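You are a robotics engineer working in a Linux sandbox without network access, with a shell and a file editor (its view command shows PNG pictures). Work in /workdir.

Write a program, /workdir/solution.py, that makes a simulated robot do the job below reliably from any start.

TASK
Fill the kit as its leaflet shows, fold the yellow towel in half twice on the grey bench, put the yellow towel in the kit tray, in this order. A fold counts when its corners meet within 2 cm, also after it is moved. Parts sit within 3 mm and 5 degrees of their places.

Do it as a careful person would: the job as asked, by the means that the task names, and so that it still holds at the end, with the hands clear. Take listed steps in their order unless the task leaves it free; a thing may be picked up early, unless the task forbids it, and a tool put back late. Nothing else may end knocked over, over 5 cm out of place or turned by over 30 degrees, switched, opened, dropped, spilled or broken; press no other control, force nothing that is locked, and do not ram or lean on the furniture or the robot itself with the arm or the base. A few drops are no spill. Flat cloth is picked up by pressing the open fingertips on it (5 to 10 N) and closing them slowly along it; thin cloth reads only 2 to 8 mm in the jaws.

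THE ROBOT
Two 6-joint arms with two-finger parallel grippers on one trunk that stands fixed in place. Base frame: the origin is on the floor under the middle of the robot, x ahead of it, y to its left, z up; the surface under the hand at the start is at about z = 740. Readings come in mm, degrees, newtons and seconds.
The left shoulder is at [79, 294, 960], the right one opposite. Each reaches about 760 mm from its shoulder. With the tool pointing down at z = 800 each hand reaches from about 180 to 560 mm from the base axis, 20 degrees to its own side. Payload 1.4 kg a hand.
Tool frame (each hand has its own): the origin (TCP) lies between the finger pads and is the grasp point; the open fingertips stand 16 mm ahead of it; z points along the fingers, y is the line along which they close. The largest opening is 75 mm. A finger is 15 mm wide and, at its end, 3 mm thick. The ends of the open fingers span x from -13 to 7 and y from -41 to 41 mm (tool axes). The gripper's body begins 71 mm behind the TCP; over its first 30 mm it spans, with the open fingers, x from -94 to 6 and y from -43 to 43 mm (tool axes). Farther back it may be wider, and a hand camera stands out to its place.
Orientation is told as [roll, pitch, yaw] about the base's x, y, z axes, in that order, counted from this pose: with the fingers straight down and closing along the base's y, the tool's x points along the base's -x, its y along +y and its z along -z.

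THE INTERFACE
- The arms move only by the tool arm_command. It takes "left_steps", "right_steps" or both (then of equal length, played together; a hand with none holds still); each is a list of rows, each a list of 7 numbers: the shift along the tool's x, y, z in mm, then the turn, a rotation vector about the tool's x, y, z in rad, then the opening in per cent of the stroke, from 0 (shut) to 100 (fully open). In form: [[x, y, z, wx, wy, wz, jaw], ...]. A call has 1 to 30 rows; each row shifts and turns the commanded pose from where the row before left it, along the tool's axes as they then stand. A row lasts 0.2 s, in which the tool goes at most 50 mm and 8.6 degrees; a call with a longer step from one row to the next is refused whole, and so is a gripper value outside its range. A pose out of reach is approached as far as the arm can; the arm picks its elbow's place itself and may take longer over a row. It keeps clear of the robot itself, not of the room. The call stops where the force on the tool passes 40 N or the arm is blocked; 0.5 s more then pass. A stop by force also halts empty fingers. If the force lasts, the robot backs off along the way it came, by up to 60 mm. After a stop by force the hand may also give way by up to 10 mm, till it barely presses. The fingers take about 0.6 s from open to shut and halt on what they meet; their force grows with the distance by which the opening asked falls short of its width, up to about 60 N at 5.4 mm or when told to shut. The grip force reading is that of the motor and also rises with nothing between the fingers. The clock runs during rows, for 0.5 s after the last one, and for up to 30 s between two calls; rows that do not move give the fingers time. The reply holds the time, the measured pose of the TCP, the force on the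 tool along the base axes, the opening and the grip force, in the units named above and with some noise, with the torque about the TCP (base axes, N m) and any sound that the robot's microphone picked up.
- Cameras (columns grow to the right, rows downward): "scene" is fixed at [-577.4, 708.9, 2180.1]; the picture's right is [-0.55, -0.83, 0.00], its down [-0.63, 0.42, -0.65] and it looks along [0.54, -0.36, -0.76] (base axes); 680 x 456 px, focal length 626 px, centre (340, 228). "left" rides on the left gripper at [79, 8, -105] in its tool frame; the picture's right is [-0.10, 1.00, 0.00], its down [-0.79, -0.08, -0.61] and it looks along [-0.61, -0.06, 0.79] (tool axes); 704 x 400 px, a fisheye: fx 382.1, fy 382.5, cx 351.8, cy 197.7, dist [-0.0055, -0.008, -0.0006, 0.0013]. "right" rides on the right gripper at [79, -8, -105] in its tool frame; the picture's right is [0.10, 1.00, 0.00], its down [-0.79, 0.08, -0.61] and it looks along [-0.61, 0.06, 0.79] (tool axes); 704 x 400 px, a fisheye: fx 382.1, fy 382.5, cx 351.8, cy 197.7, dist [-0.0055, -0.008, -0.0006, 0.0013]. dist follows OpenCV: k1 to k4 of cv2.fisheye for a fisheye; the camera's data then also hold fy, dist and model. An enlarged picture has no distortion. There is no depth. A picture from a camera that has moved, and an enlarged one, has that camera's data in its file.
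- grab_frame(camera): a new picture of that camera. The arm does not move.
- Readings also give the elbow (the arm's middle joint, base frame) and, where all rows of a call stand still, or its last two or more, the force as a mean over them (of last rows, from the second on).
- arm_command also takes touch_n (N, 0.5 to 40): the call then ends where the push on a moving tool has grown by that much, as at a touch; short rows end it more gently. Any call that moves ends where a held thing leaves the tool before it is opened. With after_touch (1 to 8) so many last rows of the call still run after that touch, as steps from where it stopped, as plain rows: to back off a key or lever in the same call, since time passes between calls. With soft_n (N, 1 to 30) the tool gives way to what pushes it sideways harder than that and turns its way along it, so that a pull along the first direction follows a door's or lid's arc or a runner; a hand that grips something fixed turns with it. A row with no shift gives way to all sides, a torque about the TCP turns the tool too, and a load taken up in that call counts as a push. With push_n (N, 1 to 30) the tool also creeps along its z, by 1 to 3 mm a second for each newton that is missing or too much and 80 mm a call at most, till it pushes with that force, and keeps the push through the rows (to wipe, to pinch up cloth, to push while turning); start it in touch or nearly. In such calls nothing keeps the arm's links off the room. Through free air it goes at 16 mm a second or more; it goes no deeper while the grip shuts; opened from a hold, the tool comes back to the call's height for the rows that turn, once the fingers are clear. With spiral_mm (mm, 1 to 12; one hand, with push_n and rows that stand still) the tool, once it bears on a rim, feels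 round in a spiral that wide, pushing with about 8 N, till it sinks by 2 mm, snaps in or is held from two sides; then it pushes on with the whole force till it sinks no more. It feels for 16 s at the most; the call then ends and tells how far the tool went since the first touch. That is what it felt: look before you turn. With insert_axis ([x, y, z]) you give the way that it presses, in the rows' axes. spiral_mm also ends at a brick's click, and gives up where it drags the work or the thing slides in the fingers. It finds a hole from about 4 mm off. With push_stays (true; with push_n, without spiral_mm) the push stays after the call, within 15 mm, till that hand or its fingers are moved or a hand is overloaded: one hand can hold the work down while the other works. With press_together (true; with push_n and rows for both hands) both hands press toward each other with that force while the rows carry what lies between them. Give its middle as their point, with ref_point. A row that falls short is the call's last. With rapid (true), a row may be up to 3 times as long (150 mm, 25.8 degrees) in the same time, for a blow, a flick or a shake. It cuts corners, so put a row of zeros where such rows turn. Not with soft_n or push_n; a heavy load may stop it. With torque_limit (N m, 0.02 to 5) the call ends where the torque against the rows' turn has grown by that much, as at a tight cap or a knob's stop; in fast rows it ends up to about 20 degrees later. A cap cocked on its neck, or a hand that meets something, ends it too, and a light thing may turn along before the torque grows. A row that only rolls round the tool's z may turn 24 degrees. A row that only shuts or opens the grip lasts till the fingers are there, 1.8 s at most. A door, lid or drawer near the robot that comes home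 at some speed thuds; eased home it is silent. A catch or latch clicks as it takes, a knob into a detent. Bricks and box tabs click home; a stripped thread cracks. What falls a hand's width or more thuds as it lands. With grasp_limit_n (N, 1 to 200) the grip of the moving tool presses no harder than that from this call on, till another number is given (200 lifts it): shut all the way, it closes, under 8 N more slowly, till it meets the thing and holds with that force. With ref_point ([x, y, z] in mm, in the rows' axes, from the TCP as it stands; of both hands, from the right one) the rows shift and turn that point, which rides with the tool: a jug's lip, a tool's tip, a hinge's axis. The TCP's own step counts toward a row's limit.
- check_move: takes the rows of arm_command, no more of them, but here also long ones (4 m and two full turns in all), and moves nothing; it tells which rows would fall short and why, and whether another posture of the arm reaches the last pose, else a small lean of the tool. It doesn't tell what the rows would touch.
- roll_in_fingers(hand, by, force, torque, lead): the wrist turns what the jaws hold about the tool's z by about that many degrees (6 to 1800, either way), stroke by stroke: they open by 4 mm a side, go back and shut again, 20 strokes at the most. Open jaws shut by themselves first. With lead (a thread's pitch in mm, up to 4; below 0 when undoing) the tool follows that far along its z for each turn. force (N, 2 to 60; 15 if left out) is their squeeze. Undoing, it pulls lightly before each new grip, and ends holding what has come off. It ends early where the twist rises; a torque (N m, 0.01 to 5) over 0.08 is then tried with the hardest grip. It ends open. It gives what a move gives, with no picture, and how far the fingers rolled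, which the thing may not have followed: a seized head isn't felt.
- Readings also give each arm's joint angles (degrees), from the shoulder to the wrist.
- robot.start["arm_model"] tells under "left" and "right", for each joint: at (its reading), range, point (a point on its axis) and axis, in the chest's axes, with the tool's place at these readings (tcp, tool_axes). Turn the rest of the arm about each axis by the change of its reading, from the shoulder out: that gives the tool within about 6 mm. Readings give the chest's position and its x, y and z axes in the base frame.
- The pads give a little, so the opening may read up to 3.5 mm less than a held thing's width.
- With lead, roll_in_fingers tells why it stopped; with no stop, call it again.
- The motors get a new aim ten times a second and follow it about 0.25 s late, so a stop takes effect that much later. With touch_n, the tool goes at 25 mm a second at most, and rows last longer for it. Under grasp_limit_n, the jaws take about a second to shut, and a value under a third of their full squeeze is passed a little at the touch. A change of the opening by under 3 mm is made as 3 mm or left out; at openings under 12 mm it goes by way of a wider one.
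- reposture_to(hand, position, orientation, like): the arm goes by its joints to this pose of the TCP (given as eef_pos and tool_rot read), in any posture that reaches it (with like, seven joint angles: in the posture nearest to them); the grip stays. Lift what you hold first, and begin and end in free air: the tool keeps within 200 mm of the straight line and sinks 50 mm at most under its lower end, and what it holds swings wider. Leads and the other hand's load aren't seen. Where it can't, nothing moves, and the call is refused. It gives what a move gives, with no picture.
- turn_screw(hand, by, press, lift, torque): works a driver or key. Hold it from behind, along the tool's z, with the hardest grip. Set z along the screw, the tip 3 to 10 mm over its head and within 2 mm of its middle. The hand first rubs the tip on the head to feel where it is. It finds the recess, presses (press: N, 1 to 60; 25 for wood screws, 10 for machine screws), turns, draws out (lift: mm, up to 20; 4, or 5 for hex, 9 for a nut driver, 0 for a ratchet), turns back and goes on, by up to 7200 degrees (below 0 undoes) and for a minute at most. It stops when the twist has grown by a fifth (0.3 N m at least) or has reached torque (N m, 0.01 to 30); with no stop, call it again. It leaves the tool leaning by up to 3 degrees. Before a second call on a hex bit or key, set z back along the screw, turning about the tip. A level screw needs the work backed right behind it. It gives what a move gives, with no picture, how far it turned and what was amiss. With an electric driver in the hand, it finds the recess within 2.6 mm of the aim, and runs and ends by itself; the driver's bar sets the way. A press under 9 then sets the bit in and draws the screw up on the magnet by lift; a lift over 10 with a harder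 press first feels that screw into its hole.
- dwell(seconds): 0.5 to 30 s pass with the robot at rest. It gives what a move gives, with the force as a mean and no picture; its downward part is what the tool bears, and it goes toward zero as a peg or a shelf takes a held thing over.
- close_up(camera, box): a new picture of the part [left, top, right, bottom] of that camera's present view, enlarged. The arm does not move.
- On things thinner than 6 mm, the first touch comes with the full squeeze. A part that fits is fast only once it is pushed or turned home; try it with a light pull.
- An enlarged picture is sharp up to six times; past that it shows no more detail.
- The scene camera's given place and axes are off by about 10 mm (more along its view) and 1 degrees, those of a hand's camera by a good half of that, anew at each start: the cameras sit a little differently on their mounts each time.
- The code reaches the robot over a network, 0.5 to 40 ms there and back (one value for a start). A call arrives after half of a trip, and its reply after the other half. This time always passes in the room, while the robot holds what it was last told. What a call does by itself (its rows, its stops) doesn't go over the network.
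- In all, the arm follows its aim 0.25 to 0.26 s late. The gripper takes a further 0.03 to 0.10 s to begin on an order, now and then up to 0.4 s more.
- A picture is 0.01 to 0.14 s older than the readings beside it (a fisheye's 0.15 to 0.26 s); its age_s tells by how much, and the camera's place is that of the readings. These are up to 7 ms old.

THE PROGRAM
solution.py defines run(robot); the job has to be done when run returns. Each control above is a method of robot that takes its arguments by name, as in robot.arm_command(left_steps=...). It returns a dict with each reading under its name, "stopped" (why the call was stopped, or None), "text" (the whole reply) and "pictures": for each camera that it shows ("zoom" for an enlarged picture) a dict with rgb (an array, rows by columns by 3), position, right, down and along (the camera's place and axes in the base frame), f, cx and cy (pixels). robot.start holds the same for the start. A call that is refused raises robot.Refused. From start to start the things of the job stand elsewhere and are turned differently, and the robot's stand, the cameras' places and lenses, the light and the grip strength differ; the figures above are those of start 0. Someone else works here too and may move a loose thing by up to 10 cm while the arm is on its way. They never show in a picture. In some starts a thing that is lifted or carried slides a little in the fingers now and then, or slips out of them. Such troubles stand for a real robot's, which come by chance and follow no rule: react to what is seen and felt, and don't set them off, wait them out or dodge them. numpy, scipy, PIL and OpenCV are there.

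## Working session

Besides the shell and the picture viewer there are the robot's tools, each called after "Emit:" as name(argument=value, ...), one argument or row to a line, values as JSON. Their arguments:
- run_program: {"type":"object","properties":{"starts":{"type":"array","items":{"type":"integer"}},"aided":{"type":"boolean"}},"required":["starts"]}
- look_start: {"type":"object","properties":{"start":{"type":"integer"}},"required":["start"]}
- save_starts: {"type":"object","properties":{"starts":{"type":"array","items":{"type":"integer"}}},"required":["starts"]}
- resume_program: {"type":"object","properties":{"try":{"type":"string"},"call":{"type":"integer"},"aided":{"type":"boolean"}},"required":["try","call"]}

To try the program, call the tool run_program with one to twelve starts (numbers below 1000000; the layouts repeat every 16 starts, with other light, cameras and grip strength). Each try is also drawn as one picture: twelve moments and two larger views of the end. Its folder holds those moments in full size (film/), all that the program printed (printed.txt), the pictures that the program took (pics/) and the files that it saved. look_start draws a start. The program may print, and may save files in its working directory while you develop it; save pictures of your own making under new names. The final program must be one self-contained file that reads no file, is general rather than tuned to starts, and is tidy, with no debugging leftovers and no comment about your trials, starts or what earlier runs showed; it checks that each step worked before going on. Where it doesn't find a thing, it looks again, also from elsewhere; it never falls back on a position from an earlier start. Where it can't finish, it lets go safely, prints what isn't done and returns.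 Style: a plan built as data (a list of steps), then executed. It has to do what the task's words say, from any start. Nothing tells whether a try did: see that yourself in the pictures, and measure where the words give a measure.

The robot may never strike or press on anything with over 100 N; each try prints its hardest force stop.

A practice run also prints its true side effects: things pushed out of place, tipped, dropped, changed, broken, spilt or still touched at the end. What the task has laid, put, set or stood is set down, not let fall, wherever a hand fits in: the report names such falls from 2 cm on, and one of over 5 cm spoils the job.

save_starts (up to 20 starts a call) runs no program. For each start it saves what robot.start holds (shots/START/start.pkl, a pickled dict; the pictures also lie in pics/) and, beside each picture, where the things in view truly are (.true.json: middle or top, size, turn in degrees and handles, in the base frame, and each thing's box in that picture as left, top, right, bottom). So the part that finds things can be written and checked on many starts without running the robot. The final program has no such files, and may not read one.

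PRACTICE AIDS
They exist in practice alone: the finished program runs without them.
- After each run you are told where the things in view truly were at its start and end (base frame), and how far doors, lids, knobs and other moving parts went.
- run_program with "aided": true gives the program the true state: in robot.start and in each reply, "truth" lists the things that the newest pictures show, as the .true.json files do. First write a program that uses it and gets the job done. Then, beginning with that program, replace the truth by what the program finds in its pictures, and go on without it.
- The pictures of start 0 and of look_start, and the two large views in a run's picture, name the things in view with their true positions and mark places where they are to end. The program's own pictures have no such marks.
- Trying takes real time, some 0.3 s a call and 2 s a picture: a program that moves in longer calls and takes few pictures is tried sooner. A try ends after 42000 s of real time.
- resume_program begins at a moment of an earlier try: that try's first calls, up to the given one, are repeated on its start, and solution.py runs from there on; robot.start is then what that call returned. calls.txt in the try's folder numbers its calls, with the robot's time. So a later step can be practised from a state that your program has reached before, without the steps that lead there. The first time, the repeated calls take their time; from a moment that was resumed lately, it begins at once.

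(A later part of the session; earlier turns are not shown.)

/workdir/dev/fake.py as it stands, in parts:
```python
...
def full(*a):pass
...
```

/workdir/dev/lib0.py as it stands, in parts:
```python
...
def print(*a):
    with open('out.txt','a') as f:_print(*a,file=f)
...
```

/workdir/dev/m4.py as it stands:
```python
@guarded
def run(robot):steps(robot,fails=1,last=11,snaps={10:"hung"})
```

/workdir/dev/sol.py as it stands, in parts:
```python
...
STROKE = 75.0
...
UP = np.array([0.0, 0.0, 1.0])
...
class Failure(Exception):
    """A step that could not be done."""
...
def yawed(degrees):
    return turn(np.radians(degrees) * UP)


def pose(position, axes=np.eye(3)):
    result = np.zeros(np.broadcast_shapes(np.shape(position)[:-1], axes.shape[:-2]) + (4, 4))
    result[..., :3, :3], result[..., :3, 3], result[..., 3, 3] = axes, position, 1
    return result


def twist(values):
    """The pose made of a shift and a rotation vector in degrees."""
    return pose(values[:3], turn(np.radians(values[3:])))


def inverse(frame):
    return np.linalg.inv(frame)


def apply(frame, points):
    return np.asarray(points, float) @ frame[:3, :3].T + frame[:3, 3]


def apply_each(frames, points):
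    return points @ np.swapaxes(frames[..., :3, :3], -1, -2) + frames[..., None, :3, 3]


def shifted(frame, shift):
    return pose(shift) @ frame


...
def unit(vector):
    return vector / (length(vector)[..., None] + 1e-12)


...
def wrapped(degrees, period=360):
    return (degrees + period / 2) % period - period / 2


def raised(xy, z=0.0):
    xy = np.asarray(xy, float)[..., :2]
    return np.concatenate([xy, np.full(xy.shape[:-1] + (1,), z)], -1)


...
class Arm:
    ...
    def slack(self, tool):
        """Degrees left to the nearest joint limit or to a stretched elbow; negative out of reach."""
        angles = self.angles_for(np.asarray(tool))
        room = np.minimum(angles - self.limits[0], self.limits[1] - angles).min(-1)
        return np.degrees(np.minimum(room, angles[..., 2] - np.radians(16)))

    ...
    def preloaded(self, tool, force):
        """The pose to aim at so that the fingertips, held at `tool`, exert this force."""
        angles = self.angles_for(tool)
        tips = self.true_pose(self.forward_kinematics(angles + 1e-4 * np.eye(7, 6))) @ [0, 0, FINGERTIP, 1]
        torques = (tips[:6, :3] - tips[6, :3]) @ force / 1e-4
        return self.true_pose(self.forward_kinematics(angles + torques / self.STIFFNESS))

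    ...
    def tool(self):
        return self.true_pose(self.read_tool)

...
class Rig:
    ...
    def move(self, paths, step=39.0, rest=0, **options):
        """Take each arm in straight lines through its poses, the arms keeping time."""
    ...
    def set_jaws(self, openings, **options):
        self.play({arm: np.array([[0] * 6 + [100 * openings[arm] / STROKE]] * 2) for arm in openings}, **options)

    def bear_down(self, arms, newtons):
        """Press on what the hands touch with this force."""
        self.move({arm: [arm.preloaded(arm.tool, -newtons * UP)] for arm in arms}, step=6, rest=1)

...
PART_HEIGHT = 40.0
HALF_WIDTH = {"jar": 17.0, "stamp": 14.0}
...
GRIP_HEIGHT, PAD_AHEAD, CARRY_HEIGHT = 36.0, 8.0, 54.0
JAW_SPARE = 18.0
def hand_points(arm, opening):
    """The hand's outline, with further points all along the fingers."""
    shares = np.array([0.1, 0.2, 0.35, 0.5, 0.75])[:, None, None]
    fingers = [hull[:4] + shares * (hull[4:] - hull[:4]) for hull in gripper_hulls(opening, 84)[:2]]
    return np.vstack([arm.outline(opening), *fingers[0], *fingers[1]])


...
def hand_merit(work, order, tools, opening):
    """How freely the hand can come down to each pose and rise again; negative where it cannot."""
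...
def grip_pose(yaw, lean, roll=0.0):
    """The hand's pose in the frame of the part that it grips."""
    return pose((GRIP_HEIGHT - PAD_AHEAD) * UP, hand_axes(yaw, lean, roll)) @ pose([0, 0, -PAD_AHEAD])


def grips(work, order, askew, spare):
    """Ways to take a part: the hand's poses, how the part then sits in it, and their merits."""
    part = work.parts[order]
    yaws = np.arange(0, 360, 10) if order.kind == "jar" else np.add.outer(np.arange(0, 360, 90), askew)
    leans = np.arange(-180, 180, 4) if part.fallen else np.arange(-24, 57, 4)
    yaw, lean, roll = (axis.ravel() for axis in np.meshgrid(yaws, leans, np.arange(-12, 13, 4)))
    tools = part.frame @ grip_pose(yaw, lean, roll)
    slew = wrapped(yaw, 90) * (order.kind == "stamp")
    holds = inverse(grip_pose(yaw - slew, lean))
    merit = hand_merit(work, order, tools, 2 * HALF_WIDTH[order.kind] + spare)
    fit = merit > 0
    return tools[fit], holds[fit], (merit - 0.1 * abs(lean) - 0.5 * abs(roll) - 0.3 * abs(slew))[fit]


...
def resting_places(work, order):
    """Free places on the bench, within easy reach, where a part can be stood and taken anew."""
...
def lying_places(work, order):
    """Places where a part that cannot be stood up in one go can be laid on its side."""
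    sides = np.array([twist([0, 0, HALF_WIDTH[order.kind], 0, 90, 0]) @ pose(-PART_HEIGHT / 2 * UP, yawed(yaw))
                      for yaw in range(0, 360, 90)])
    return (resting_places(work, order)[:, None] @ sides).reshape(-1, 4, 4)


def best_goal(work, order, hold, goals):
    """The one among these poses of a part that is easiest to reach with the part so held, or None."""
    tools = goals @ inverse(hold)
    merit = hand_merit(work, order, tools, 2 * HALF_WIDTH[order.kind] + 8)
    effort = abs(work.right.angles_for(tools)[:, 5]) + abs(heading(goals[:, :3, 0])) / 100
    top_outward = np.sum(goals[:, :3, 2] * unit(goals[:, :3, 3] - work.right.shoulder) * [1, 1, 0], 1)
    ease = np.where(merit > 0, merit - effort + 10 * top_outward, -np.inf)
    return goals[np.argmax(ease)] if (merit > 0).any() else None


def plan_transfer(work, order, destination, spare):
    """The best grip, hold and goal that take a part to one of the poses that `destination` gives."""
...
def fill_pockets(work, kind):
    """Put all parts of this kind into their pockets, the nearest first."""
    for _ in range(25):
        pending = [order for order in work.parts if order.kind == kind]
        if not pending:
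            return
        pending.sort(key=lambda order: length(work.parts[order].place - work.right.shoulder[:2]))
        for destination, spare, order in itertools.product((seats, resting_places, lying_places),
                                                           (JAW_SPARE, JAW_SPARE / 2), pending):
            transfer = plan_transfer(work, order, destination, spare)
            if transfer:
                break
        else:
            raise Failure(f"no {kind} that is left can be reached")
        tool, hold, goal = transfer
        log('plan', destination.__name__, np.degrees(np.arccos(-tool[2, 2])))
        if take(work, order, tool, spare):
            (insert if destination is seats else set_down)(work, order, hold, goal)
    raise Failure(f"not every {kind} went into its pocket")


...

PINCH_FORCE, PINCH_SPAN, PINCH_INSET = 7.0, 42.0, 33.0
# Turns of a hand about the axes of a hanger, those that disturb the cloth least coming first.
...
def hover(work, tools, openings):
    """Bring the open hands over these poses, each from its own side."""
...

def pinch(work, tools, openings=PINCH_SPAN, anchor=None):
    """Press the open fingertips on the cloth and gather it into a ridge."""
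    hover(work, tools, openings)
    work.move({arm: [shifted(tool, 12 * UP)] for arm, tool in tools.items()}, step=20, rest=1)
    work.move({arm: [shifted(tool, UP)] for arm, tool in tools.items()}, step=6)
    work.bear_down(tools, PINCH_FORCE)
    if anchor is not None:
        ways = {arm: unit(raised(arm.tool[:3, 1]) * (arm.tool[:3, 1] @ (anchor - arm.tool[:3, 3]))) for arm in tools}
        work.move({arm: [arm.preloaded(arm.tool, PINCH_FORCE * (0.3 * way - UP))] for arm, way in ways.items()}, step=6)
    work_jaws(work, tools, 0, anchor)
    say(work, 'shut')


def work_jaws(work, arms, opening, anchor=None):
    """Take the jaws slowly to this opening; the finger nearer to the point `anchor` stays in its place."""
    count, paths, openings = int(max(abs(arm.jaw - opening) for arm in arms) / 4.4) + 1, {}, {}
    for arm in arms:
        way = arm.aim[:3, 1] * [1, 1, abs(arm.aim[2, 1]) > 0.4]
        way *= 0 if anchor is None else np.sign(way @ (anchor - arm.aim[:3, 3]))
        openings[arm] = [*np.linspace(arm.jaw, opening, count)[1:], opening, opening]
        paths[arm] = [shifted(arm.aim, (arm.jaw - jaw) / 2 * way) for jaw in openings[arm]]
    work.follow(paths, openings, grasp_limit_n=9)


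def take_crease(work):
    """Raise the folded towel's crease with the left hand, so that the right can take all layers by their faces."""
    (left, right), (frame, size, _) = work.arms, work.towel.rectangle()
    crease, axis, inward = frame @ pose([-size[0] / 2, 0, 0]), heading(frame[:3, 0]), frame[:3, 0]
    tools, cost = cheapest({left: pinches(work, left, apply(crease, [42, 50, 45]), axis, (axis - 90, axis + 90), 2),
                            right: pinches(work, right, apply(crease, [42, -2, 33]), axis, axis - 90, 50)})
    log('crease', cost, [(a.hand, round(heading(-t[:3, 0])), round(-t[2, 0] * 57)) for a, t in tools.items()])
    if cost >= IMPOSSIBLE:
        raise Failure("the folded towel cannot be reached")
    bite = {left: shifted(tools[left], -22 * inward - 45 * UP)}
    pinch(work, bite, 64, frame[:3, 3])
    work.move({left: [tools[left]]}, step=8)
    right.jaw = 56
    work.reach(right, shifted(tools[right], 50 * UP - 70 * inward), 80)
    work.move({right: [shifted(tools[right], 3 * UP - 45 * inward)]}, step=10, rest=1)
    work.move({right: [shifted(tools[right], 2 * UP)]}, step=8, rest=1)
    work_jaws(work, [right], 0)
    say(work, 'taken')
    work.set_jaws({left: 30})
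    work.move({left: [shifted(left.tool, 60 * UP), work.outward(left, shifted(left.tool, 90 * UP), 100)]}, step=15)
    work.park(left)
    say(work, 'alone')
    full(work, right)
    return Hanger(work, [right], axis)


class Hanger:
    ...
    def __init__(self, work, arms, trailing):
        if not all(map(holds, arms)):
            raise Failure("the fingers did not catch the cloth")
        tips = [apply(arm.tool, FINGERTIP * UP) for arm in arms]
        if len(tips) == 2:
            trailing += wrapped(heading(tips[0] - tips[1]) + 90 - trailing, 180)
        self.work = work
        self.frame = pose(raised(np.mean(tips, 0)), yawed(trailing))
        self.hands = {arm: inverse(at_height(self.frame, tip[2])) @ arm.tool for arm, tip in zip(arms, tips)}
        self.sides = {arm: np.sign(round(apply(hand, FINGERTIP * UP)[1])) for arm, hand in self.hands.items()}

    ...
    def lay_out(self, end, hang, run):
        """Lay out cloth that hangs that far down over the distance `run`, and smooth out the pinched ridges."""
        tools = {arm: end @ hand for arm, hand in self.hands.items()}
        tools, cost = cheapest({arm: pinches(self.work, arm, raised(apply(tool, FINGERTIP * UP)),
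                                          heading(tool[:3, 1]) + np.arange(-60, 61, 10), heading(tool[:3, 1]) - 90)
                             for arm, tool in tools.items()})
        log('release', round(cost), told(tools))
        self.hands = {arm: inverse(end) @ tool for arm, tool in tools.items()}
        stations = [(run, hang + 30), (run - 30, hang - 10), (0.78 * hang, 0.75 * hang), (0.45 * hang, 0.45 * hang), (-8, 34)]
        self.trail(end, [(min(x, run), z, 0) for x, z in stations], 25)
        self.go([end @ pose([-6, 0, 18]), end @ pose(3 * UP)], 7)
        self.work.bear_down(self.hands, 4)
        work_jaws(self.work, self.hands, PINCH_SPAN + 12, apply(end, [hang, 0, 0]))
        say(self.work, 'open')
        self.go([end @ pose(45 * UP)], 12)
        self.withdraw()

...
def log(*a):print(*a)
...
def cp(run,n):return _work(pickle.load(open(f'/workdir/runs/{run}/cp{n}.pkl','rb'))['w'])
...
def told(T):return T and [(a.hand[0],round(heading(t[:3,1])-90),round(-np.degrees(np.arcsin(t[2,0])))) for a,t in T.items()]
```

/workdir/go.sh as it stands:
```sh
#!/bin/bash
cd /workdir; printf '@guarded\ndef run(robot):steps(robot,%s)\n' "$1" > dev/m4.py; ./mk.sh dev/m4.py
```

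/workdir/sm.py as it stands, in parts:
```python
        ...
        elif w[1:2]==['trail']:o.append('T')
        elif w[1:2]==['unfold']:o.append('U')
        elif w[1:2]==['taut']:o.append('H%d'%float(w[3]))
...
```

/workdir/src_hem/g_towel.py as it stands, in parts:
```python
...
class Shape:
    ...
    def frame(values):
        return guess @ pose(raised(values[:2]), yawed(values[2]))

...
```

```bash
cd /workdir && ./ed <<'EOF'
f=F('f')
f.rep('''    tools = part.frame @ grip_pose(yaw, lean, roll)
    slew = wrapped(yaw, 90) * (order.kind == "stamp")
    holds = inverse(grip_pose(yaw - slew, lean))''','''    upper_end = pose((PART_HEIGHT - 2 * GRIP_HEIGHT) * (part.frame[2, 2] < -0.5) * UP)
    tools = part.frame @ upper_end @ grip_pose(yaw, lean, roll)
    slew = wrapped(yaw, 90) * (order.kind == "stamp")
    holds = inverse(upper_end @ grip_pose(yaw - slew, lean))''')
f.sub('''    """Places where a part that cannot be stood''','def best_goal','''    """Poses in which a part that cannot be stood up in one go can be laid, so that it can be from there."""
    lying = resting_places(work, order) @ twist([-PART_HEIGHT / 2, 0, HALF_WIDTH[order.kind], 0, 90, 0])
    ease = np.min([hand_merit(work, order, lying @ twist([0, 0, 0, slew, 0, 0]) @ grip_pose(0, 50), STROKE / 2)
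                   for slew in (-20, 20)], 0)
    return np.array([place @ pose([0, 0, 0], yawed(yaw)) for place in lying[ease > 0] for yaw in range(0, 360, 90)]).reshape(-1, 4, 4)


''')
f.rep('''    top_outward = np.sum(goals[:, :3, 2] * unit(goals[:, :3, 3] - work.right.shoulder) * [1, 1, 0], 1)
    ease = np.where(merit > 0, merit - effort + 10 * top_outward, -np.inf)''','''    ease = np.where(merit > 0, merit - effort, -np.inf)''')
f.rep("np.degrees(np.arccos(-tool[2, 2]))","told({work.right: tool})")
h=F('h')
h.rep('7.0, 42.0, 33.0','7.0, 58.0, 36.0')
h.sub('def pinch(','def work_jaws','''def pinch(work, tools, openings=PINCH_SPAN, anchor=None):
    """Press the open fingertips on the cloth and gather it into a ridge; a hand that misses tries again, opened wider."""
    hover(work, tools, openings)
    for _ in range(3):
        work.move({arm: [shifted(tool, 12 * UP)] for arm, tool in tools.items()}, step=20, rest=1)
        work.move({arm: [shifted(tool, UP)] for arm, tool in tools.items()}, step=6)
        work.bear_down(tools, PINCH_FORCE)
        if anchor is not None:
            ways = {arm: unit(raised(arm.tool[:3, 1]) * (arm.tool[:3, 1] @ (anchor - arm.tool[:3, 3]))) for arm in tools}
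            work.move({arm: [arm.preloaded(arm.tool, PINCH_FORCE * (0.3 * way - UP))] for arm, way in ways.items()}, step=6)
        o = [(a.hand[0], round(a.jaw), round(a.tool[2, 1] * 57, 1)) for a in tools]
        work_jaws(work, tools, 0, anchor)
        log('pinch', *[(*d, round(a.tool[2, 1] * 57, 1), a.width) for d, a in zip(o, tools)])
        tools = {arm: tool for arm, tool in tools.items() if not holds(arm)}
        if not tools:
            return
        full(work, *tools)
        work.move({arm: [shifted(tool, 25 * UP)] for arm, tool in tools.items()}, step=12)
        work.set_jaws({arm: STROKE for arm in tools})
    raise Failure("the fingers did not catch the cloth")


''')
h.rep('PINCH_SPAN + 12','STROKE')
h.rep('''        if not all(map(holds, arms)):
            raise Failure("the fingers did not catch the cloth")
        tips''','''        tips''')
h.rep('''    full(work, right)
''','''    full(work, right)
    if not holds(right):
        raise Failure("the fingers did not catch the folded towel")
''')
EOF
./go.sh 'fails=2,last=11,snaps={10:"hung"}'; cd dev; cat > r3.py <<'EOF'
from sol import *
import glob,time
for run,n in (('132_start7',464),('132_start13',279)):
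  w=cp(run,n);o=list(w.parts)[0]
  for _ in range(4):
    t=time.time()
    for d in (resting_places,lying_places):
      T=plan_transfer(w,o,d,JAW_SPARE)
      if T:break
    if not T:print('none');break
    print(run,d.__name__,told({w.right:T[0]}),told({w.right:T[2]@inverse(T[1])}),T[2][:3,3],T[2][:3,2],round(time.time()-t,1))
    w.parts[o].frame=T[2]
    if d is resting_places:break
EOF
python3 r3.py
```

```text
none
none
```

```bash
cd /workdir/dev; cat > r4.py <<'EOF'
from sol import *
w=cp('132_start7',464);o=list(w.parts)[0]
lying = resting_places(w, o) @ twist([-PART_HEIGHT / 2, 0, HALF_WIDTH[o.kind], 0, 90, 0])
print(lying[::12,:2,3].ravel())
for l in (48,52,56):
  for s in (0,20):
    T=lying[:12] @ twist([0, 0, 0, s, 0, 0]) @ grip_pose(0, l)
    print(l,s,hand_merit(w,o,T,37),w.right.slack(T),w.right.slack(shifted(T,54*UP)),apply_each(T,hand_points(w.right,37))[0,:,2].min(),sep='\n  ')
P=hand_points(w.right,37);z=apply(lying[0]@grip_pose(0,52),P)[:,2];print(P[z<8],z[z<8])
EOF
python3 r4.py
```

```text
[ -90. -390.  -90. -210.  -90. -190.  -90. -370.  -90. -230.  -90. -350.  -70. -290.  -90. -250.  -70. -310.  -70. -270.  -70. -330.  -90. -330.]
48
  0
  [-30.7 -27.   -8.3  -8.3  -8.3 -41.5 -46.   -3.8  -8.3  -8.3 -26.8 -30.7]
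  [-23.7 -19.5  19.2  43.4   2.5 -39.9 -44.4  -2.1  38.8  20.1 -19.3 -23.6]
  [-29.2 -25.5  12.7  43.3   2.4 -40.  -44.5  -2.3  38.7  13.6 -25.3 -29.2]
  -1.337008167179409
48
  20
  [-31.1 -29.8 -13.1  -8.3  -8.3 -12.5 -53.3 -33.4  -8.3  -8.3  -8.3 -28.7]
  [-24.1 -22.7  -6.5  29.5  31.  -10.9 -51.8 -31.8  12.3  44.9   9.8 -21.4]
  [-29.6 -28.3 -11.6  22.6  30.9 -11.  -51.8 -31.9  12.1  37.    3.8 -27.2]
  -1.3370081671794054
52
  0
  [-28.1 -15.3  -2.4  -2.4  -2.4 -41.1 -45.7  -4.1  -2.4  -2.4 -14.2 -28.1]
  [-20.9  -8.1  23.5  41.2   2.2 -39.5 -44.1  -2.4  36.7  24.3  -6.9 -20.9]
  [-26.6 -13.8  16.5  41.2   2.1 -39.6 -44.2  -2.6  36.5  17.4 -12.7 -26.6]
  -0.307685208087328
52
  20
  [-28.5 -27.2  -6.   -2.4  -2.4 -12.3 -53.1 -33.   -2.4  -2.4  -2.4 -26.2]
  [-21.3 -20.    1.5  33.   29.4 -10.7 -51.6 -31.4  11.3  47.2  15.  -18.7]
  [-27.  -25.7  -4.5  25.6  29.3 -10.8 -51.6 -31.5  11.1  38.9   8.4 -24.7]
  -0.307685208087328
56
  0
  [-25.5  -7.1  -0.9  -0.9  -0.9 -40.8 -45.5  -4.6  -0.9  -0.9  -6.3 -25.5]
  [-18.2   1.   27.5  39.2   1.7 -39.3 -43.9  -2.9  34.6  28.3   1.7 -18.1]
  [-24.   -5.6  20.1  39.1   1.6 -39.3 -44.   -3.1  34.5  20.9  -4.8 -24. ]
  0.09819167443996335
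56
  20
  [-25.9 -24.6  -0.   -0.9  -0.9 -12.4 -53.  -32.8  -0.9  -0.9  -0.9 -15.1]
  [-18.6 -17.3   8.2  36.1  27.8 -10.8 -51.5 -31.3  10.2  46.   19.9  -7. ]
  [-24.4 -23.1   1.5  28.3  27.7 -10.9 -51.4 -31.3  10.1  40.6  12.8 -13.6]
  0.09819167443996335
[[-13.   18.5  16. ]
 [-13.   21.5  16. ]
 [-13.  -18.5  16. ]
 [-13.  -21.5  16. ]
 [-94.  -46.5 -56. ]
 [-94.  -23.2 -56. ]
 [-94.    0.  -56. ]
 [-94.   23.2 -56. ]
 [-94.   46.5 -56. ]
 [-20.1  18.5   9.2]
 [-20.1  24.    9.2]
 [-27.2  18.5   2.4]
 [-27.2  26.5   2.4]
 [-37.8  18.5  -7.8]
 [-37.8  30.2  -7.8]
 [-48.5  18.5 -18. ]
 [-48.5  34.  -18. ]
 [-66.2  18.5 -35. ]
 [-66.2  40.2 -35. ]
 [-20.1 -18.5   9.2]
 [-20.1 -24.    9.2]
 [-27.2 -18.5   2.4]
 [-27.2 -26.5   2.4]
 [-37.8 -18.5  -7.8]
 [-37.8 -30.2  -7.8]
 [-48.5 -18.5 -18. ]
 [-48.5 -34.  -18. ]
 [-66.2 -18.5 -35. ]
 [-66.2 -40.2 -35. ]] [-0.3 -0.3 -0.3 -0.3  6.6  6.6  6.6  6.6  6.6  0.7  0.7  1.7  1.7  3.1  3.1  4.6  4.6  7.1  7.1  0.7  0.7  1.7  1.7  3.1  3.1  4.6  4.6  7.1  7.1]
```

```bash
cd /workdir && ./ed <<'EOF'
f=F('f')
f.rep('''    upper_end = pose((PART_HEIGHT - 2 * GRIP_HEIGHT) * (part.frame[2, 2] < -0.5) * UP)
    tools = part.frame @ upper_end @ grip_pose(yaw, lean, roll)''','''    higher = pose(part.frame[2, :3] * [LYING_LIFT, LYING_LIFT, (2 * GRIP_HEIGHT - PART_HEIGHT) * (part.frame[2, 2] < -0.5)])
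    tools = part.frame @ higher @ grip_pose(yaw, lean, roll)''')
f.rep('inverse(upper_end @','inverse(higher @')
f.rep('JAW_SPARE = 18.0\n','JAW_SPARE = 18.0\n# A part that lies on its side is gripped this far above its axis, to keep the slanting fingers off the bench.\nLYING_LIFT = 5.0\n')
f.rep('''    ease = np.min([hand_merit(work, order, lying @ twist([0, 0, 0, slew, 0, 0]) @ grip_pose(0, 50), STROKE / 2)''','''    ease = np.min([hand_merit(work, order, lying @ twist([-LYING_LIFT, 0, 0, slew, 0, 0]) @ grip_pose(0, 52), STROKE / 2)''')
EOF
./go.sh 'fails=2,last=11,snaps={10:"hung"}'; cd dev; python3 r3.py
```

```text
132_start7 lying_places [('r', 0, -10)] [('r', 90, -10)] [ -70. -270.   14.] [0. 1. 0.] 0.7
132_start7 resting_places [('r', 90, -38)] [('r', 0, 52)] [ -50. -310.    0.] [0. 0. 1.] 0.5
132_start13 lying_places [('r', -88, -48)] [('r', 90, 42)] [ -10. -270.   14.] [0. 1. 0.] 1.0
132_start13 resting_places [('r', 90, -38)] [('r', 0, 52)] [ -10. -230.    0.] [0. 0. 1.] 0.5
```

Emit:
run_program(
  starts=[0,1,3,4,6,7,10,11,12,13,14,15],
  aided=true,
)

```text
start 0: the program ran to its end; ended at 1277 s after 530 calls; force stops 0; side effects: none; picture: runs/133_start0/film.png
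truly, at the start (base frame, mm): red plum stamp middle [372.0, -189.0, 760.0], turned 6.0 degrees; blue wave stamp middle [398.0, -303.0, 760.0], turned 167.0 degrees; green pine stamp middle [606.0, -168.0, 760.0], turned 37.0 degrees; purple iris stamp middle [316.0, -292.0, 760.0], turned 147.0 degrees; red ink jar middle [464.0, -340.0, 760.0], turned 137.0 degrees; blue ink jar middle [444.0, -231.0, 760.0], turned 59.0 degrees; green ink jar middle [509.0, -223.0, 760.0], turned 87.0 degrees; yellow towel middle [476.0, 320.0, 761.0], its own corners [[503.0, 335.0, 741.0], [512.0, 238.0, 748.0], [498.0, 262.0, 789.0], [377.0, 364.0, 741.0]], 28% lying open; grey bench top [585.0, 180.0, 740.0], turned 90.0 degrees; kit tray top [499.0, -5.0, 745.0], turned 90.0 degrees; kit tray middle [445.0, -5.0, 753.0], turned -90.0 degrees
truly, at the end (base frame, mm): red plum stamp middle [317.0, -226.0, 765.0], turned -91.0 degrees; blue wave stamp middle [316.0, -278.0, 765.0], turned -91.0 degrees; green pine stamp middle [315.0, -330.0, 765.0], turned -91.0 degrees; purple iris stamp middle [313.0, -382.0, 765.0], turned -91.0 degrees; red ink jar middle [367.0, -241.0, 765.0], turned -178.0 degrees; blue ink jar middle [367.0, -305.0, 765.0], turned 38.0 degrees; green ink jar middle [365.0, -369.0, 765.0], turned 82.0 degrees; yellow towel middle [454.0, 38.0, 742.0], its own corners [[300.0, -132.0, 745.0], [293.0, 178.0, 750.0], [585.0, 211.0, 743.0], [614.0, -88.0, 741.0]], 96% lying open; grey bench top [585.0, 180.0, 740.0], turned 90.0 degrees; kit tray top [505.0, -307.0, 745.0], turned 89.0 degrees; kit tray middle [451.0, -306.0, 753.0], turned -91.0 degrees; kit leaflet middle [786.0, 47.0, 873.0], turned -83.0 degrees

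start 1: the program ran to its end; ended at 1250 s after 525 calls; force stops 0; side effects: none; picture: runs/133_start1/film.png
truly, at the start (base frame, mm): red plum stamp middle [551.0, -199.0, 760.0], turned -67.0 degrees; blue wave stamp middle [334.0, -167.0, 760.0], turned 156.0 degrees; green pine stamp middle [480.0, -362.0, 760.0], turned -59.0 degrees; purple iris stamp middle [310.0, -283.0, 760.0], turned 82.0 degrees; red ink jar middle [302.0, -226.0, 760.0], turned -63.0 degrees; blue ink jar middle [540.0, -277.0, 760.0], turned -150.0 degrees; green ink jar middle [447.0, -282.0, 760.0], turned 86.0 degrees; yellow towel middle [399.0, 375.0, 759.0], its own corners [[425.0, 394.0, 741.0], [435.0, 286.0, 743.0], [425.0, 311.0, 793.0], [273.0, 464.0, 741.0]], 28% lying open; grey bench top [535.0, 180.0, 740.0], turned 90.0 degrees; kit tray top [449.0, -5.0, 745.0], turned 90.0 degrees; kit tray middle [395.0, -5.0, 753.0], turned -90.0 degrees
truly, at the end (base frame, mm): red plum stamp middle [266.0, -221.0, 765.0], turned -91.0 degrees; blue wave stamp middle [265.0, -273.0, 765.0], turned -91.0 degrees; green pine stamp middle [264.0, -325.0, 765.0], turned -91.0 degrees; purple iris stamp middle [262.0, -377.0, 765.0], turned -91.0 degrees; red ink jar middle [316.0, -237.0, 765.0], turned -127.0 degrees; blue ink jar middle [315.0, -300.0, 765.0], turned -63.0 degrees; green ink jar middle [313.0, -365.0, 765.0], turned 52.0 degrees; yellow towel middle [299.0, 95.0, 747.0], its own corners [[332.0, 307.0, 741.0], [338.0, 150.0, 741.0], [277.0, -131.0, 742.0], [422.0, 63.0, 761.0]], 54% lying open; grey bench top [535.0, 180.0, 740.0], turned 90.0 degrees; kit tray top [454.0, -303.0, 745.0], turned 89.0 degrees; kit tray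 middle [400.0, -302.0, 753.0], turned -91.0 degrees; kit leaflet middle [724.0, -20.0, 873.0], turned -85.0 degrees

start 3: the program ran to its end; ended at 1396 s after 631 calls; force stops 0; side effects: none; picture: runs/133_start3/film.png
truly, at the start (base frame, mm): red plum stamp middle [469.0, -462.0, 760.0], turned 153.0 degrees; blue wave stamp middle [343.0, -427.0, 760.0], turned -110.0 degrees; green pine stamp middle [434.0, -355.0, 760.0], turned -116.0 degrees; purple iris stamp middle [275.0, -371.0, 760.0], turned -157.0 degrees; red ink jar middle [602.0, -404.0, 760.0], turned 125.0 degrees; blue ink jar middle [350.0, -339.0, 760.0], turned 105.0 degrees; green ink jar middle [608.0, -285.0, 760.0], turned 156.0 degrees; yellow towel middle [365.0, 190.0, 760.0], its own corners [[384.0, 218.0, 741.0], [400.0, 116.0, 745.0], [392.0, 127.0, 783.0], [249.0, 248.0, 741.0]], 27% lying open; grey bench top [535.0, 30.0, 740.0], turned 90.0 degrees; kit tray top [449.0, -155.0, 745.0], turned 90.0 degrees; kit tray middle [395.0, -155.0, 753.0], turned -90.0 degrees
truly, at the end (base frame, mm): red plum stamp middle [266.0, -317.0, 765.0], turned -91.0 degrees; blue wave stamp middle [266.0, -369.0, 765.0], turned -91.0 degrees; green pine stamp middle [265.0, -421.0, 765.0], turned -91.0 degrees; purple iris stamp middle [263.0, -474.0, 765.0], turned -91.0 degrees; red ink jar middle [317.0, -332.0, 765.0], turned 152.0 degrees; blue ink jar middle [316.0, -396.0, 765.0], turned 178.0 degrees; green ink jar middle [314.0, -460.0, 765.0], turned 109.0 degrees; yellow towel middle [355.0, 59.0, 745.0], its own corners [[269.0, -139.0, 746.0], [486.0, -42.0, 748.0], [276.0, 148.0, 764.0], [250.0, 153.0, 741.0]], 63% lying open;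 grey bench top [535.0, 30.0, 740.0], turned 90.0 degrees; kit tray top [454.0, -399.0, 745.0], turned 89.0 degrees; kit tray middle [400.0, -398.0, 753.0], turned -91.0 degrees; kit leaflet middle [741.0, -22.0, 873.0], turned -97.0 degrees

start 4: the program ran to its end; ended at 634 s after 309 calls; force stops 0; side effects: none; picture: runs/133_start4/film.png
truly, at the start (base frame, mm): red plum stamp middle [222.0, -255.0, 760.0], turned -29.0 degrees; blue wave stamp middle [512.0, -288.0, 760.0], turned -136.0 degrees; green pine stamp middle [409.0, -389.0, 760.0], turned -167.0 degrees; purple iris stamp middle [223.0, -311.0, 760.0], turned 173.0 degrees; red ink jar middle [353.0, -318.0, 760.0], turned -147.0 degrees; blue ink jar middle [319.0, -389.0, 760.0], turned -154.0 degrees; green ink jar middle [565.0, -317.0, 760.0], turned -4.0 degrees; yellow towel middle [437.0, 305.0, 761.0], its own corners [[471.0, 307.0, 741.0], [433.0, 221.0, 749.0], [431.0, 230.0, 781.0], [374.0, 445.0, 741.0]], 29% lying open; grey bench top [535.0, 80.0, 740.0], turned 90.0 degrees; kit tray top [449.0, -105.0, 745.0], turned 90.0 degrees; kit tray middle [395.0, -105.0, 753.0], turned -90.0 degrees
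truly, at the end (base frame, mm): red plum stamp middle [265.0, -313.0, 765.0], turned -90.0 degrees; blue wave stamp middle [264.0, -365.0, 765.0], turned -90.0 degrees; green pine stamp middle [264.0, -417.0, 765.0], turned -90.0 degrees; purple iris stamp middle [263.0, -471.0, 765.0], turned -90.0 degrees; red ink jar middle [315.0, -329.0, 765.0], turned 166.0 degrees; blue ink jar middle [315.0, -392.0, 765.0], turned -155.0 degrees; green ink jar middle [314.0, -456.0, 765.0], turned 71.0 degrees; yellow towel middle [389.0, 52.0, 742.0], its own corners [[536.0, -118.0, 741.0], [232.0, -105.0, 746.0], [240.0, 227.0, 741.0], [545.0, 216.0, 742.0]], 98% lying open; grey bench top [535.0, 80.0, 740.0], turned 90.0 degrees; kit tray top [454.0, -393.0, 745.0], turned 90.0 degrees; kit tray middle [400.0, -393.0, 753.0], turned -90.0 degrees; kit leaflet middle [736.0, -17.0, 873.0], turned -90.0 degrees

start 6: the program ran to its end; ended at 1317 s after 526 calls; force stops 0; side effects: none; picture: runs/133_start6/film.png
truly, at the start (base frame, mm): red plum stamp middle [323.0, -384.0, 760.0], turned 69.0 degrees; blue wave stamp middle [600.0, -374.0, 760.0], turned -72.0 degrees; green pine stamp middle [373.0, -404.0, 760.0], turned 176.0 degrees; purple iris stamp middle [329.0, -480.0, 760.0], turned 167.0 degrees; red ink jar middle [482.0, -445.0, 760.0], turned 16.0 degrees; blue ink jar middle [387.0, -516.0, 760.0], turned 17.0 degrees; green ink jar middle [554.0, -443.0, 760.0], turned 67.0 degrees; yellow towel middle [415.0, 136.0, 760.0], its own corners [[443.0, 154.0, 741.0], [408.0, 50.0, 752.0], [431.0, 61.0, 792.0], [341.0, 261.0, 741.0]], 26% lying open; grey bench top [585.0, -20.0, 740.0], turned 90.0 degrees; kit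 tray top [499.0, -205.0, 745.0], turned 90.0 degrees; kit tray middle [445.0, -205.0, 753.0], turned -90.0 degrees
truly, at the end (base frame, mm): red plum stamp middle [312.0, -323.0, 765.0], turned -90.0 degrees; blue wave stamp middle [311.0, -375.0, 765.0], turned -90.0 degrees; green pine stamp middle [311.0, -427.0, 765.0], turned -91.0 degrees; purple iris stamp middle [311.0, -481.0, 765.0], turned -90.0 degrees; red ink jar middle [362.0, -338.0, 765.0], turned 1.0 degrees; blue ink jar middle [362.0, -402.0, 765.0], turned 31.0 degrees; green ink jar middle [362.0, -466.0, 765.0], turned -24.0 degrees; yellow towel middle [497.0, 34.0, 742.0], its own corners [[652.0, -113.0, 741.0], [367.0, -147.0, 748.0], [325.0, 181.0, 741.0], [615.0, 193.0, 741.0]], 96% lying open; grey bench top [585.0, -20.0, 740.0], turned 90.0 degrees; kit tray top [502.0, -403.0, 745.0], turned 90.0 degrees; kit leaflet middle [780.0, -172.0, 873.0], turned -94.0 degrees; kit tray middle [448.0, -403.0, 753.0], turned -90.0 degrees

start 7: the program ran to its end; ended at 1331 s after 544 calls; force stops 0; side effects: none; picture: runs/133_start7/film.png
truly, at the start (base frame, mm): red plum stamp middle [451.0, -370.0, 760.0], turned 154.0 degrees; blue wave stamp middle [568.0, -199.0, 760.0], turned -55.0 degrees; green pine stamp middle [654.0, -255.0, 760.0], turned 27.0 degrees; purple iris stamp middle [410.0, -156.0, 760.0], turned -72.0 degrees; red ink jar middle [733.0, -232.0, 760.0], turned -146.0 degrees; blue ink jar middle [547.0, -281.0, 760.0], turned 126.0 degrees; green ink jar middle [435.0, -262.0, 760.0], turned 105.0 degrees; yellow towel middle [435.0, 380.0, 759.0], its own corners [[459.0, 392.0, 741.0], [424.0, 289.0, 741.0], [448.0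, 324.0, 782.0], [360.0, 477.0, 741.0]], 24% lying open; grey bench top [635.0, 180.0, 740.0], turned 90.0 degrees; kit tray top [549.0, -5.0, 745.0], turned 90.0 degrees; kit tray middle [495.0, -5.0, 753.0], turned -90.0 degrees
truly, at the end (base frame, mm): red plum stamp middle [365.0, -225.0, 765.0], turned -90.0 degrees; blue wave stamp middle [365.0, -277.0, 765.0], turned -90.0 degrees; red ink jar middle [416.0, -240.0, 765.0], turned -147.0 degrees; blue ink jar middle [415.0, -304.0, 765.0], turned 19.0 degrees; green ink jar middle [414.0, -368.0, 765.0], turned -16.0 degrees; yellow towel middle [520.0, 48.0, 742.0], its own corners [[678.0, -107.0, 741.0], [379.0, -124.0, 747.0], [353.0, 203.0, 741.0], [640.0, 207.0, 741.0]], 95% lying open; grey bench top [635.0, 180.0, 740.0], turned 90.0 degrees; kit tray top [554.0, -304.0, 745.0], turned 90.0 degrees; kit tray middle [500.0, -304.0, 753.0], turned -90.0 degrees; kit leaflet middle [834.0, 150.0, 873.0], turned -84.0 degrees

start 10: the program ran to its end; ended at 749 s after 377 calls; force stops 0; side effects: none; picture: runs/133_start10/film.png
truly, at the start (base frame, mm): red plum stamp middle [310.0, -403.0, 760.0], turned -28.0 degrees; blue wave stamp middle [598.0, -376.0, 760.0], turned -109.0 degrees; green pine stamp middle [544.0, -471.0, 760.0], turned -115.0 degrees; purple iris stamp middle [427.0, -497.0, 760.0], turned 57.0 degrees; red ink jar middle [487.0, -341.0, 760.0], turned 179.0 degrees; blue ink jar middle [467.0, -406.0, 760.0], turned -47.0 degrees; green ink jar middle [683.0, -385.0, 760.0], turned 134.0 degrees; yellow towel middle [446.0, 258.0, 761.0], its own corners [[474.0, 273.0, 741.0], [459.0, 171.0, 755.0], [434.0, 174.0, 765.0], [379.0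, 389.0, 741.0]], 27% lying open; grey bench top [585.0, 30.0, 740.0], turned 90.0 degrees; kit tray top [499.0, -155.0, 745.0], turned 90.0 degrees; kit tray middle [445.0, -155.0, 753.0], turned -90.0 degrees
truly, at the end (base frame, mm): red plum stamp middle [315.0, -317.0, 765.0], turned -90.0 degrees; blue wave stamp middle [315.0, -369.0, 765.0], turned -90.0 degrees; green pine stamp middle [314.0, -422.0, 765.0], turned -90.0 degrees; purple iris stamp middle [314.0, -475.0, 765.0], turned -90.0 degrees; red ink jar middle [366.0, -333.0, 765.0], turned 165.0 degrees; blue ink jar middle [365.0, -396.0, 765.0], turned -123.0 degrees; green ink jar middle [365.0, -461.0, 765.0], turned 118.0 degrees; yellow towel middle [463.0, 55.0, 742.0], its own corners [[631.0, -98.0, 746.0], [321.0, -123.0, 742.0], [298.0, 204.0, 741.0], [598.0, 235.0, 741.0]], 98% lying open; grey bench top [585.0, 30.0, 740.0], turned 90.0 degrees; kit tray top [504.0, -396.0, 745.0], turned 90.0 degrees; kit tray middle [450.0, -396.0, 753.0], turned -90.0 degrees

start 11: the program ran to its end; ended at 1312 s after 529 calls; force stops 0; side effects: none; picture: runs/133_start11/film.png
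truly, at the start (base frame, mm): red plum stamp middle [572.0, -308.0, 760.0], turned -174.0 degrees; blue wave stamp middle [640.0, -223.0, 760.0], turned 39.0 degrees; green pine stamp middle [423.0, -368.0, 760.0], turned 5.0 degrees; purple iris stamp middle [440.0, -276.0, 760.0], turned 77.0 degrees; red ink jar middle [359.0, -236.0, 760.0], turned 89.0 degrees; blue ink jar middle [669.0, -369.0, 760.0], turned 170.0 degrees; green ink jar middle [510.0, -262.0, 760.0], turned -135.0 degrees; yellow towel middle [484.0, 264.0, 761.0], its own corners [[507.0, 295.0, 741.0], [512.0, 177.0, 745.0], [497.0, 196.0, 800.0], [373.0, 349.0, 741.0]], 26% lying open; grey bench top [635.0, 130.0, 740.0], turned 90.0 degrees; kit tray top [549.0, -55.0, 745.0], turned 90.0 degrees; kit tray middle [495.0, -55.0, 753.0], turned -90.0 degrees
truly, at the end (base frame, mm): red plum stamp middle [366.0, -271.0, 765.0], turned -91.0 degrees; blue wave stamp middle [365.0, -324.0, 765.0], turned -90.0 degrees; green pine stamp middle [365.0, -375.0, 765.0], turned -90.0 degrees; purple iris stamp middle [364.0, -427.0, 765.0], turned -90.0 degrees; red ink jar middle [416.0, -286.0, 765.0], turned 44.0 degrees; blue ink jar middle [416.0, -349.0, 765.0], turned 170.0 degrees; green ink jar middle [415.0, -415.0, 765.0], turned -101.0 degrees; yellow towel middle [504.0, 62.0, 743.0], its own corners [[658.0, 206.0, 741.0], [654.0, -103.0, 745.0], [330.0, -79.0, 747.0], [355.0, 234.0, 744.0]], 95% lying open; grey bench top [635.0, 130.0, 740.0], turned 90.0 degrees; kit tray top [556.0, -351.0, 745.0], turned 90.0 degrees; kit leaflet middle [816.0, -100.0, 873.0], turned -90.0 degrees; kit tray middle [502.0, -351.0, 753.0], turned -90.0 degrees

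start 12: the program ran to its end; ended at 604 s after 299 calls; force stops 0; side effects: none; picture: runs/133_start12/film.png
truly, at the start (base frame, mm): red plum stamp middle [544.0, -384.0, 760.0], turned -145.0 degrees; blue wave stamp middle [236.0, -366.0, 760.0], turned -152.0 degrees; green pine stamp middle [437.0, -390.0, 760.0], turned 10.0 degrees; purple iris stamp middle [486.0, -334.0, 760.0], turned -20.0 degrees; red ink jar middle [313.0, -261.0, 760.0], turned 162.0 degrees; blue ink jar middle [334.0, -370.0, 760.0], turned -70.0 degrees; green ink jar middle [480.0, -277.0, 760.0], turned 2.0 degrees; yellow towel middle [368.0, 324.0, 759.0], its own corners [[394.0, 341.0, 741.0], [380.0, 239.0, 746.0], [397.0, 271.0, 793.0], [275.0, 432.0, 741.0]], 26% lying open; grey bench top [535.0, 80.0, 740.0], turned 90.0 degrees; kit tray top [449.0, -105.0, 745.0], turned 90.0 degrees; kit tray middle [395.0, -105.0, 753.0], turned -90.0 degrees
truly, at the end (base frame, mm): red plum stamp middle [263.0, -320.0, 765.0], turned -91.0 degrees; blue wave stamp middle [263.0, -372.0, 765.0], turned -91.0 degrees; green pine stamp middle [262.0, -424.0, 765.0], turned -91.0 degrees; purple iris stamp middle [262.0, -477.0, 765.0], turned -91.0 degrees; red ink jar middle [314.0, -336.0, 765.0], turned 177.0 degrees; blue ink jar middle [313.0, -399.0, 765.0], turned 4.0 degrees; green ink jar middle [312.0, -464.0, 765.0], turned -59.0 degrees; yellow towel middle [470.0, 42.0, 742.0], its own corners [[637.0, -110.0, 742.0], [325.0, -115.0, 741.0], [303.0, 199.0, 741.0], [607.0, 211.0, 750.0]], 98% lying open; grey bench top [535.0, 80.0, 740.0], turned 90.0 degrees; kit tray top [452.0, -401.0, 745.0], turned 89.0 degrees; kit tray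 middle [398.0, -400.0, 753.0], turned -91.0 degrees

start 13: the program ran to its end; ended at 1430 s after 583 calls; force stops 0; side effects: none; picture: runs/133_start13/film.png
truly, at the start (base frame, mm): red plum stamp middle [718.0, -157.0, 760.0], turned -113.0 degrees; blue wave stamp middle [350.0, -208.0, 760.0], turned 11.0 degrees; green pine stamp middle [687.0, -241.0, 760.0], turned -31.0 degrees; purple iris stamp middle [463.0, -267.0, 760.0], turned -54.0 degrees; red ink jar middle [565.0, -260.0, 760.0], turned 40.0 degrees; blue ink jar middle [496.0, -368.0, 760.0], turned 31.0 degrees; green ink jar middle [362.0, -284.0, 760.0], turned -12.0 degrees; yellow towel middle [428.0, 282.0, 761.0], its own corners [[457.0, 287.0, 741.0], [433.0, 188.0, 755.0], [425.0, 210.0, 794.0], [332.0, 401.0, 741.0]], 28% lying open; grey bench top [585.0, 130.0, 740.0], turned 90.0 degrees; kit tray top [499.0, -55.0, 745.0], turned 90.0 degrees; kit tray middle [445.0, -55.0, 753.0], turned -90.0 degrees
truly, at the end (base frame, mm): red plum stamp middle [314.0, -271.0, 765.0], turned -91.0 degrees; blue wave stamp middle [313.0, -323.0, 765.0], turned -90.0 degrees; green pine stamp middle [312.0, -375.0, 765.0], turned -91.0 degrees; purple iris stamp middle [312.0, -429.0, 765.0], turned -91.0 degrees; red ink jar middle [365.0, -286.0, 765.0], turned 125.0 degrees; blue ink jar middle [363.0, -351.0, 765.0], turned 122.0 degrees; green ink jar middle [363.0, -415.0, 765.0], turned -14.0 degrees; yellow towel middle [452.0, 48.0, 742.0], its own corners [[299.0, 212.0, 741.0], [312.0, -86.0, 741.0], [613.0, -107.0, 748.0], [594.0, 206.0, 747.0]], 93% lying open; grey bench top [585.0, 130.0, 740.0], turned 90.0 degrees; kit tray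 top [503.0, -352.0, 745.0], turned 89.0 degrees; kit leaflet middle [816.0, 95.0, 873.0], turned -89.0 degrees; kit tray middle [449.0, -351.0, 753.0], turned -91.0 degrees

start 14: the program ran to its end; ended at 1316 s after 550 calls; force stops 0; side effects: none; picture: runs/133_start14/film.png
truly, at the start (base frame, mm): red plum stamp middle [508.0, -364.0, 760.0], turned 20.0 degrees; blue wave stamp middle [716.0, -202.0, 760.0], turned -113.0 degrees; green pine stamp middle [366.0, -326.0, 760.0], turned -123.0 degrees; purple iris stamp middle [332.0, -246.0, 760.0], turned 19.0 degrees; red ink jar middle [454.0, -298.0, 760.0], turned 61.0 degrees; blue ink jar middle [425.0, -220.0, 760.0], turned 34.0 degrees; green ink jar middle [284.0, -323.0, 760.0], turned 16.0 degrees; yellow towel middle [472.0, 237.0, 761.0], its own corners [[501.0, 253.0, 742.0], [480.0, 156.0, 746.0], [487.0, 171.0, 790.0], [400.0, 325.0, 741.0]], 25% lying open; grey bench top [585.0, 130.0, 740.0], turned 90.0 degrees; kit tray top [499.0, -55.0, 745.0], turned 90.0 degrees; kit tray middle [445.0, -55.0, 753.0], turned -90.0 degrees
truly, at the end (base frame, mm): red plum stamp middle [311.0, -272.0, 765.0], turned -92.0 degrees; blue wave stamp middle [311.0, -324.0, 765.0], turned -92.0 degrees; green pine stamp middle [309.0, -376.0, 765.0], turned -91.0 degrees; purple iris stamp middle [308.0, -428.0, 765.0], turned -91.0 degrees; red ink jar middle [361.0, -286.0, 765.0], turned 105.0 degrees; blue ink jar middle [360.0, -350.0, 765.0], turned 33.0 degrees; green ink jar middle [359.0, -413.0, 765.0], turned -76.0 degrees; yellow towel middle [386.0, 38.0, 742.0], its own corners [[509.0, -125.0, 741.0], [239.0, -134.0, 748.0], [231.0, 202.0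, 741.0], [519.0, 181.0, 741.0]], 96% lying open; grey bench top [585.0, 130.0, 740.0], turned 90.0 degrees; kit tray top [500.0, -353.0, 745.0], turned 89.0 degrees; kit tray middle [446.0, -352.0, 753.0], turned -91.0 degrees

start 15: the program ran to its end; ended at 1406 s after 577 calls; force stops 0; side effects: none; picture: runs/133_start15/film.png
truly, at the start (base frame, mm): red plum stamp middle [614.0, -334.0, 760.0], turned -79.0 degrees; blue wave stamp middle [350.0, -277.0, 760.0], turned 97.0 degrees; green pine stamp middle [711.0, -236.0, 760.0], turned -129.0 degrees; purple iris stamp middle [368.0, -354.0, 760.0], turned -96.0 degrees; red ink jar middle [537.0, -265.0, 760.0], turned 67.0 degrees; blue ink jar middle [427.0, -309.0, 760.0], turned 27.0 degrees; green ink jar middle [475.0, -469.0, 760.0], turned 50.0 degrees; yellow towel middle [439.0, 262.0, 761.0], its own corners [[463.0, 266.0, 741.0], [458.0, 172.0, 743.0], [462.0, 208.0, 787.0], [337.0, 334.0, 741.0]], 27% lying open; grey bench top [635.0, 80.0, 740.0], turned 90.0 degrees; kit tray top [549.0, -105.0, 745.0], turned 90.0 degrees; kit tray middle [495.0, -105.0, 753.0], turned -90.0 degrees
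truly, at the end (base frame, mm): red plum stamp middle [367.0, -316.0, 765.0], turned -91.0 degrees; blue wave stamp middle [365.0, -368.0, 765.0], turned -91.0 degrees; green pine stamp middle [364.0, -421.0, 765.0], turned -91.0 degrees; purple iris stamp middle [363.0, -473.0, 765.0], turned -91.0 degrees; red ink jar middle [417.0, -332.0, 765.0], turned 76.0 degrees; blue ink jar middle [416.0, -395.0, 765.0], turned -49.0 degrees; green ink jar middle [414.0, -460.0, 765.0], turned 63.0 degrees; yellow towel middle [435.0, 64.0, 742.0], its own corners [[600.0, 214.0, 741.0], [588.0, -98.0, 746.0], [297.0, -88.0, 741.0], [289.0, 208.0, 742.0]], 94% lying open; grey bench top [635.0, 80.0, 740.0], turned 90.0 degrees; kit tray top [555.0, -397.0, 745.0], turned 89.0 degrees; kit tray middle [501.0, -397.0, 753.0], turned -91.0 degrees
```

```bash
cd /workdir; sed -i "s/        elif w\[1:2\]==\['unfold'\]/        elif w[1:2]==['pinch'] and re.search(r', 0\\\\.[0-9]( |\$)',l.strip()):o.append('x')\n&/" sm.py; python3 sm.py ^133; grep -c fallen runs/133*/out.txt | grep -v ':0'
```

```text
133_start0 .25 T .31 T .35 H157 .31 T .41 H229 .47 x H239 .48 H269 <<345:towel does not lie open yet>> .4 H271 .63 H255 .57 H245 .95 H234 .82 x H238 .85 H231 .81 H230 <<529:towel does not lie open yet>> t2325
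133_start1 .27 T .52 H219 .9 H246 .82 H231 .9 H259 .92 H255 .94 H258 <<350:towel does not lie open yet>> .98 x H262 .97 H262 .88 H268 .32 T .25 T .24 T .43 H274 <<524:towel does not lie open yet>> t2087
133_start10 .29 T .49 H312 .53 x H210 .91 H259 .83 H260 .96 t984
133_start11 .28 T .46 H292 .36 H253 .52 H237 .32 T .33 H275 .56 H224 <<356:towel does not lie open yet>> .76 H236 .89 H236 .88 H235 .88 H245 .88 H246 .93 H240 .87 H245 <<528:towel does not lie open yet>> t2192
133_start12 .26 T .44 H290 .52 H217 .85 H256 .93 H243 .98 t804
133_start13 .28 T .52 H269 .53 H229 .87 H231 .96 H235 .91 H235 .88 H235 <<400:towel does not lie open yet>> .91 H240 .9 H235 .9 H232 .87 H233 .93 H233 .89 H234 .91 H234 <<582:towel does not lie open yet>> t2225
133_start14 .24 T .61 H238 .87 H272 .84 H253 .86 H247 .84 H268 .85 H256 <<361:towel does not lie open yet>> .82 H263 .84 x H258 .8 H259 .83 H261 .84 H242 .87 H265 .78 H259 <<549:towel does not lie open yet>> t2131
133_start15 .26 T .5 H261 .47 H286 .5 x H256 .36 H171 .41 H342 .52 x H199 <<393:towel does not lie open yet>> .79 H230 .85 H230 .86 H232 .86 H233 .88 H232 .89 x H237 .85 H233 <<576:towel does not lie open yet>> t2478
133_start3 .27 T .38 H268 .59 H230 .82 Ra Ra <<446:not get where they were sent>> Ra .29 T .34 H275 .42 H268 .35 H290 .51 H250 .66 H289 .58 H241 <<630:towel does not lie open yet>> t2189
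133_start4 .29 T .5 H284 .44 H290 .57 x H242 .92 H250 .95 t953
133_start6 .25 T .46 H335 .56 H261 .34 H257 .42 H205 .69 H275 .58 H217 <<346:towel does not lie open yet>> .86 H238 .86 H252 .9 H252 .92 H251 .94 H259 .96 H251 .86 H259 <<525:towel does not lie open yet>> t2269
133_start7 .24 T .37 H261 .6 H227 .9 x H235 .89 H244 .89 H249 .85 H246 <<361:towel does not lie open yet>> .91 H258 .85 H252 .89 H255 .87 H256 .89 H260 .89 H246 .91 x H284 <<543:towel does not lie open yet>> t2232
runs/133_start10/out.txt:2
runs/133_start13/out.txt:1
runs/133_start3/out.txt:7
```

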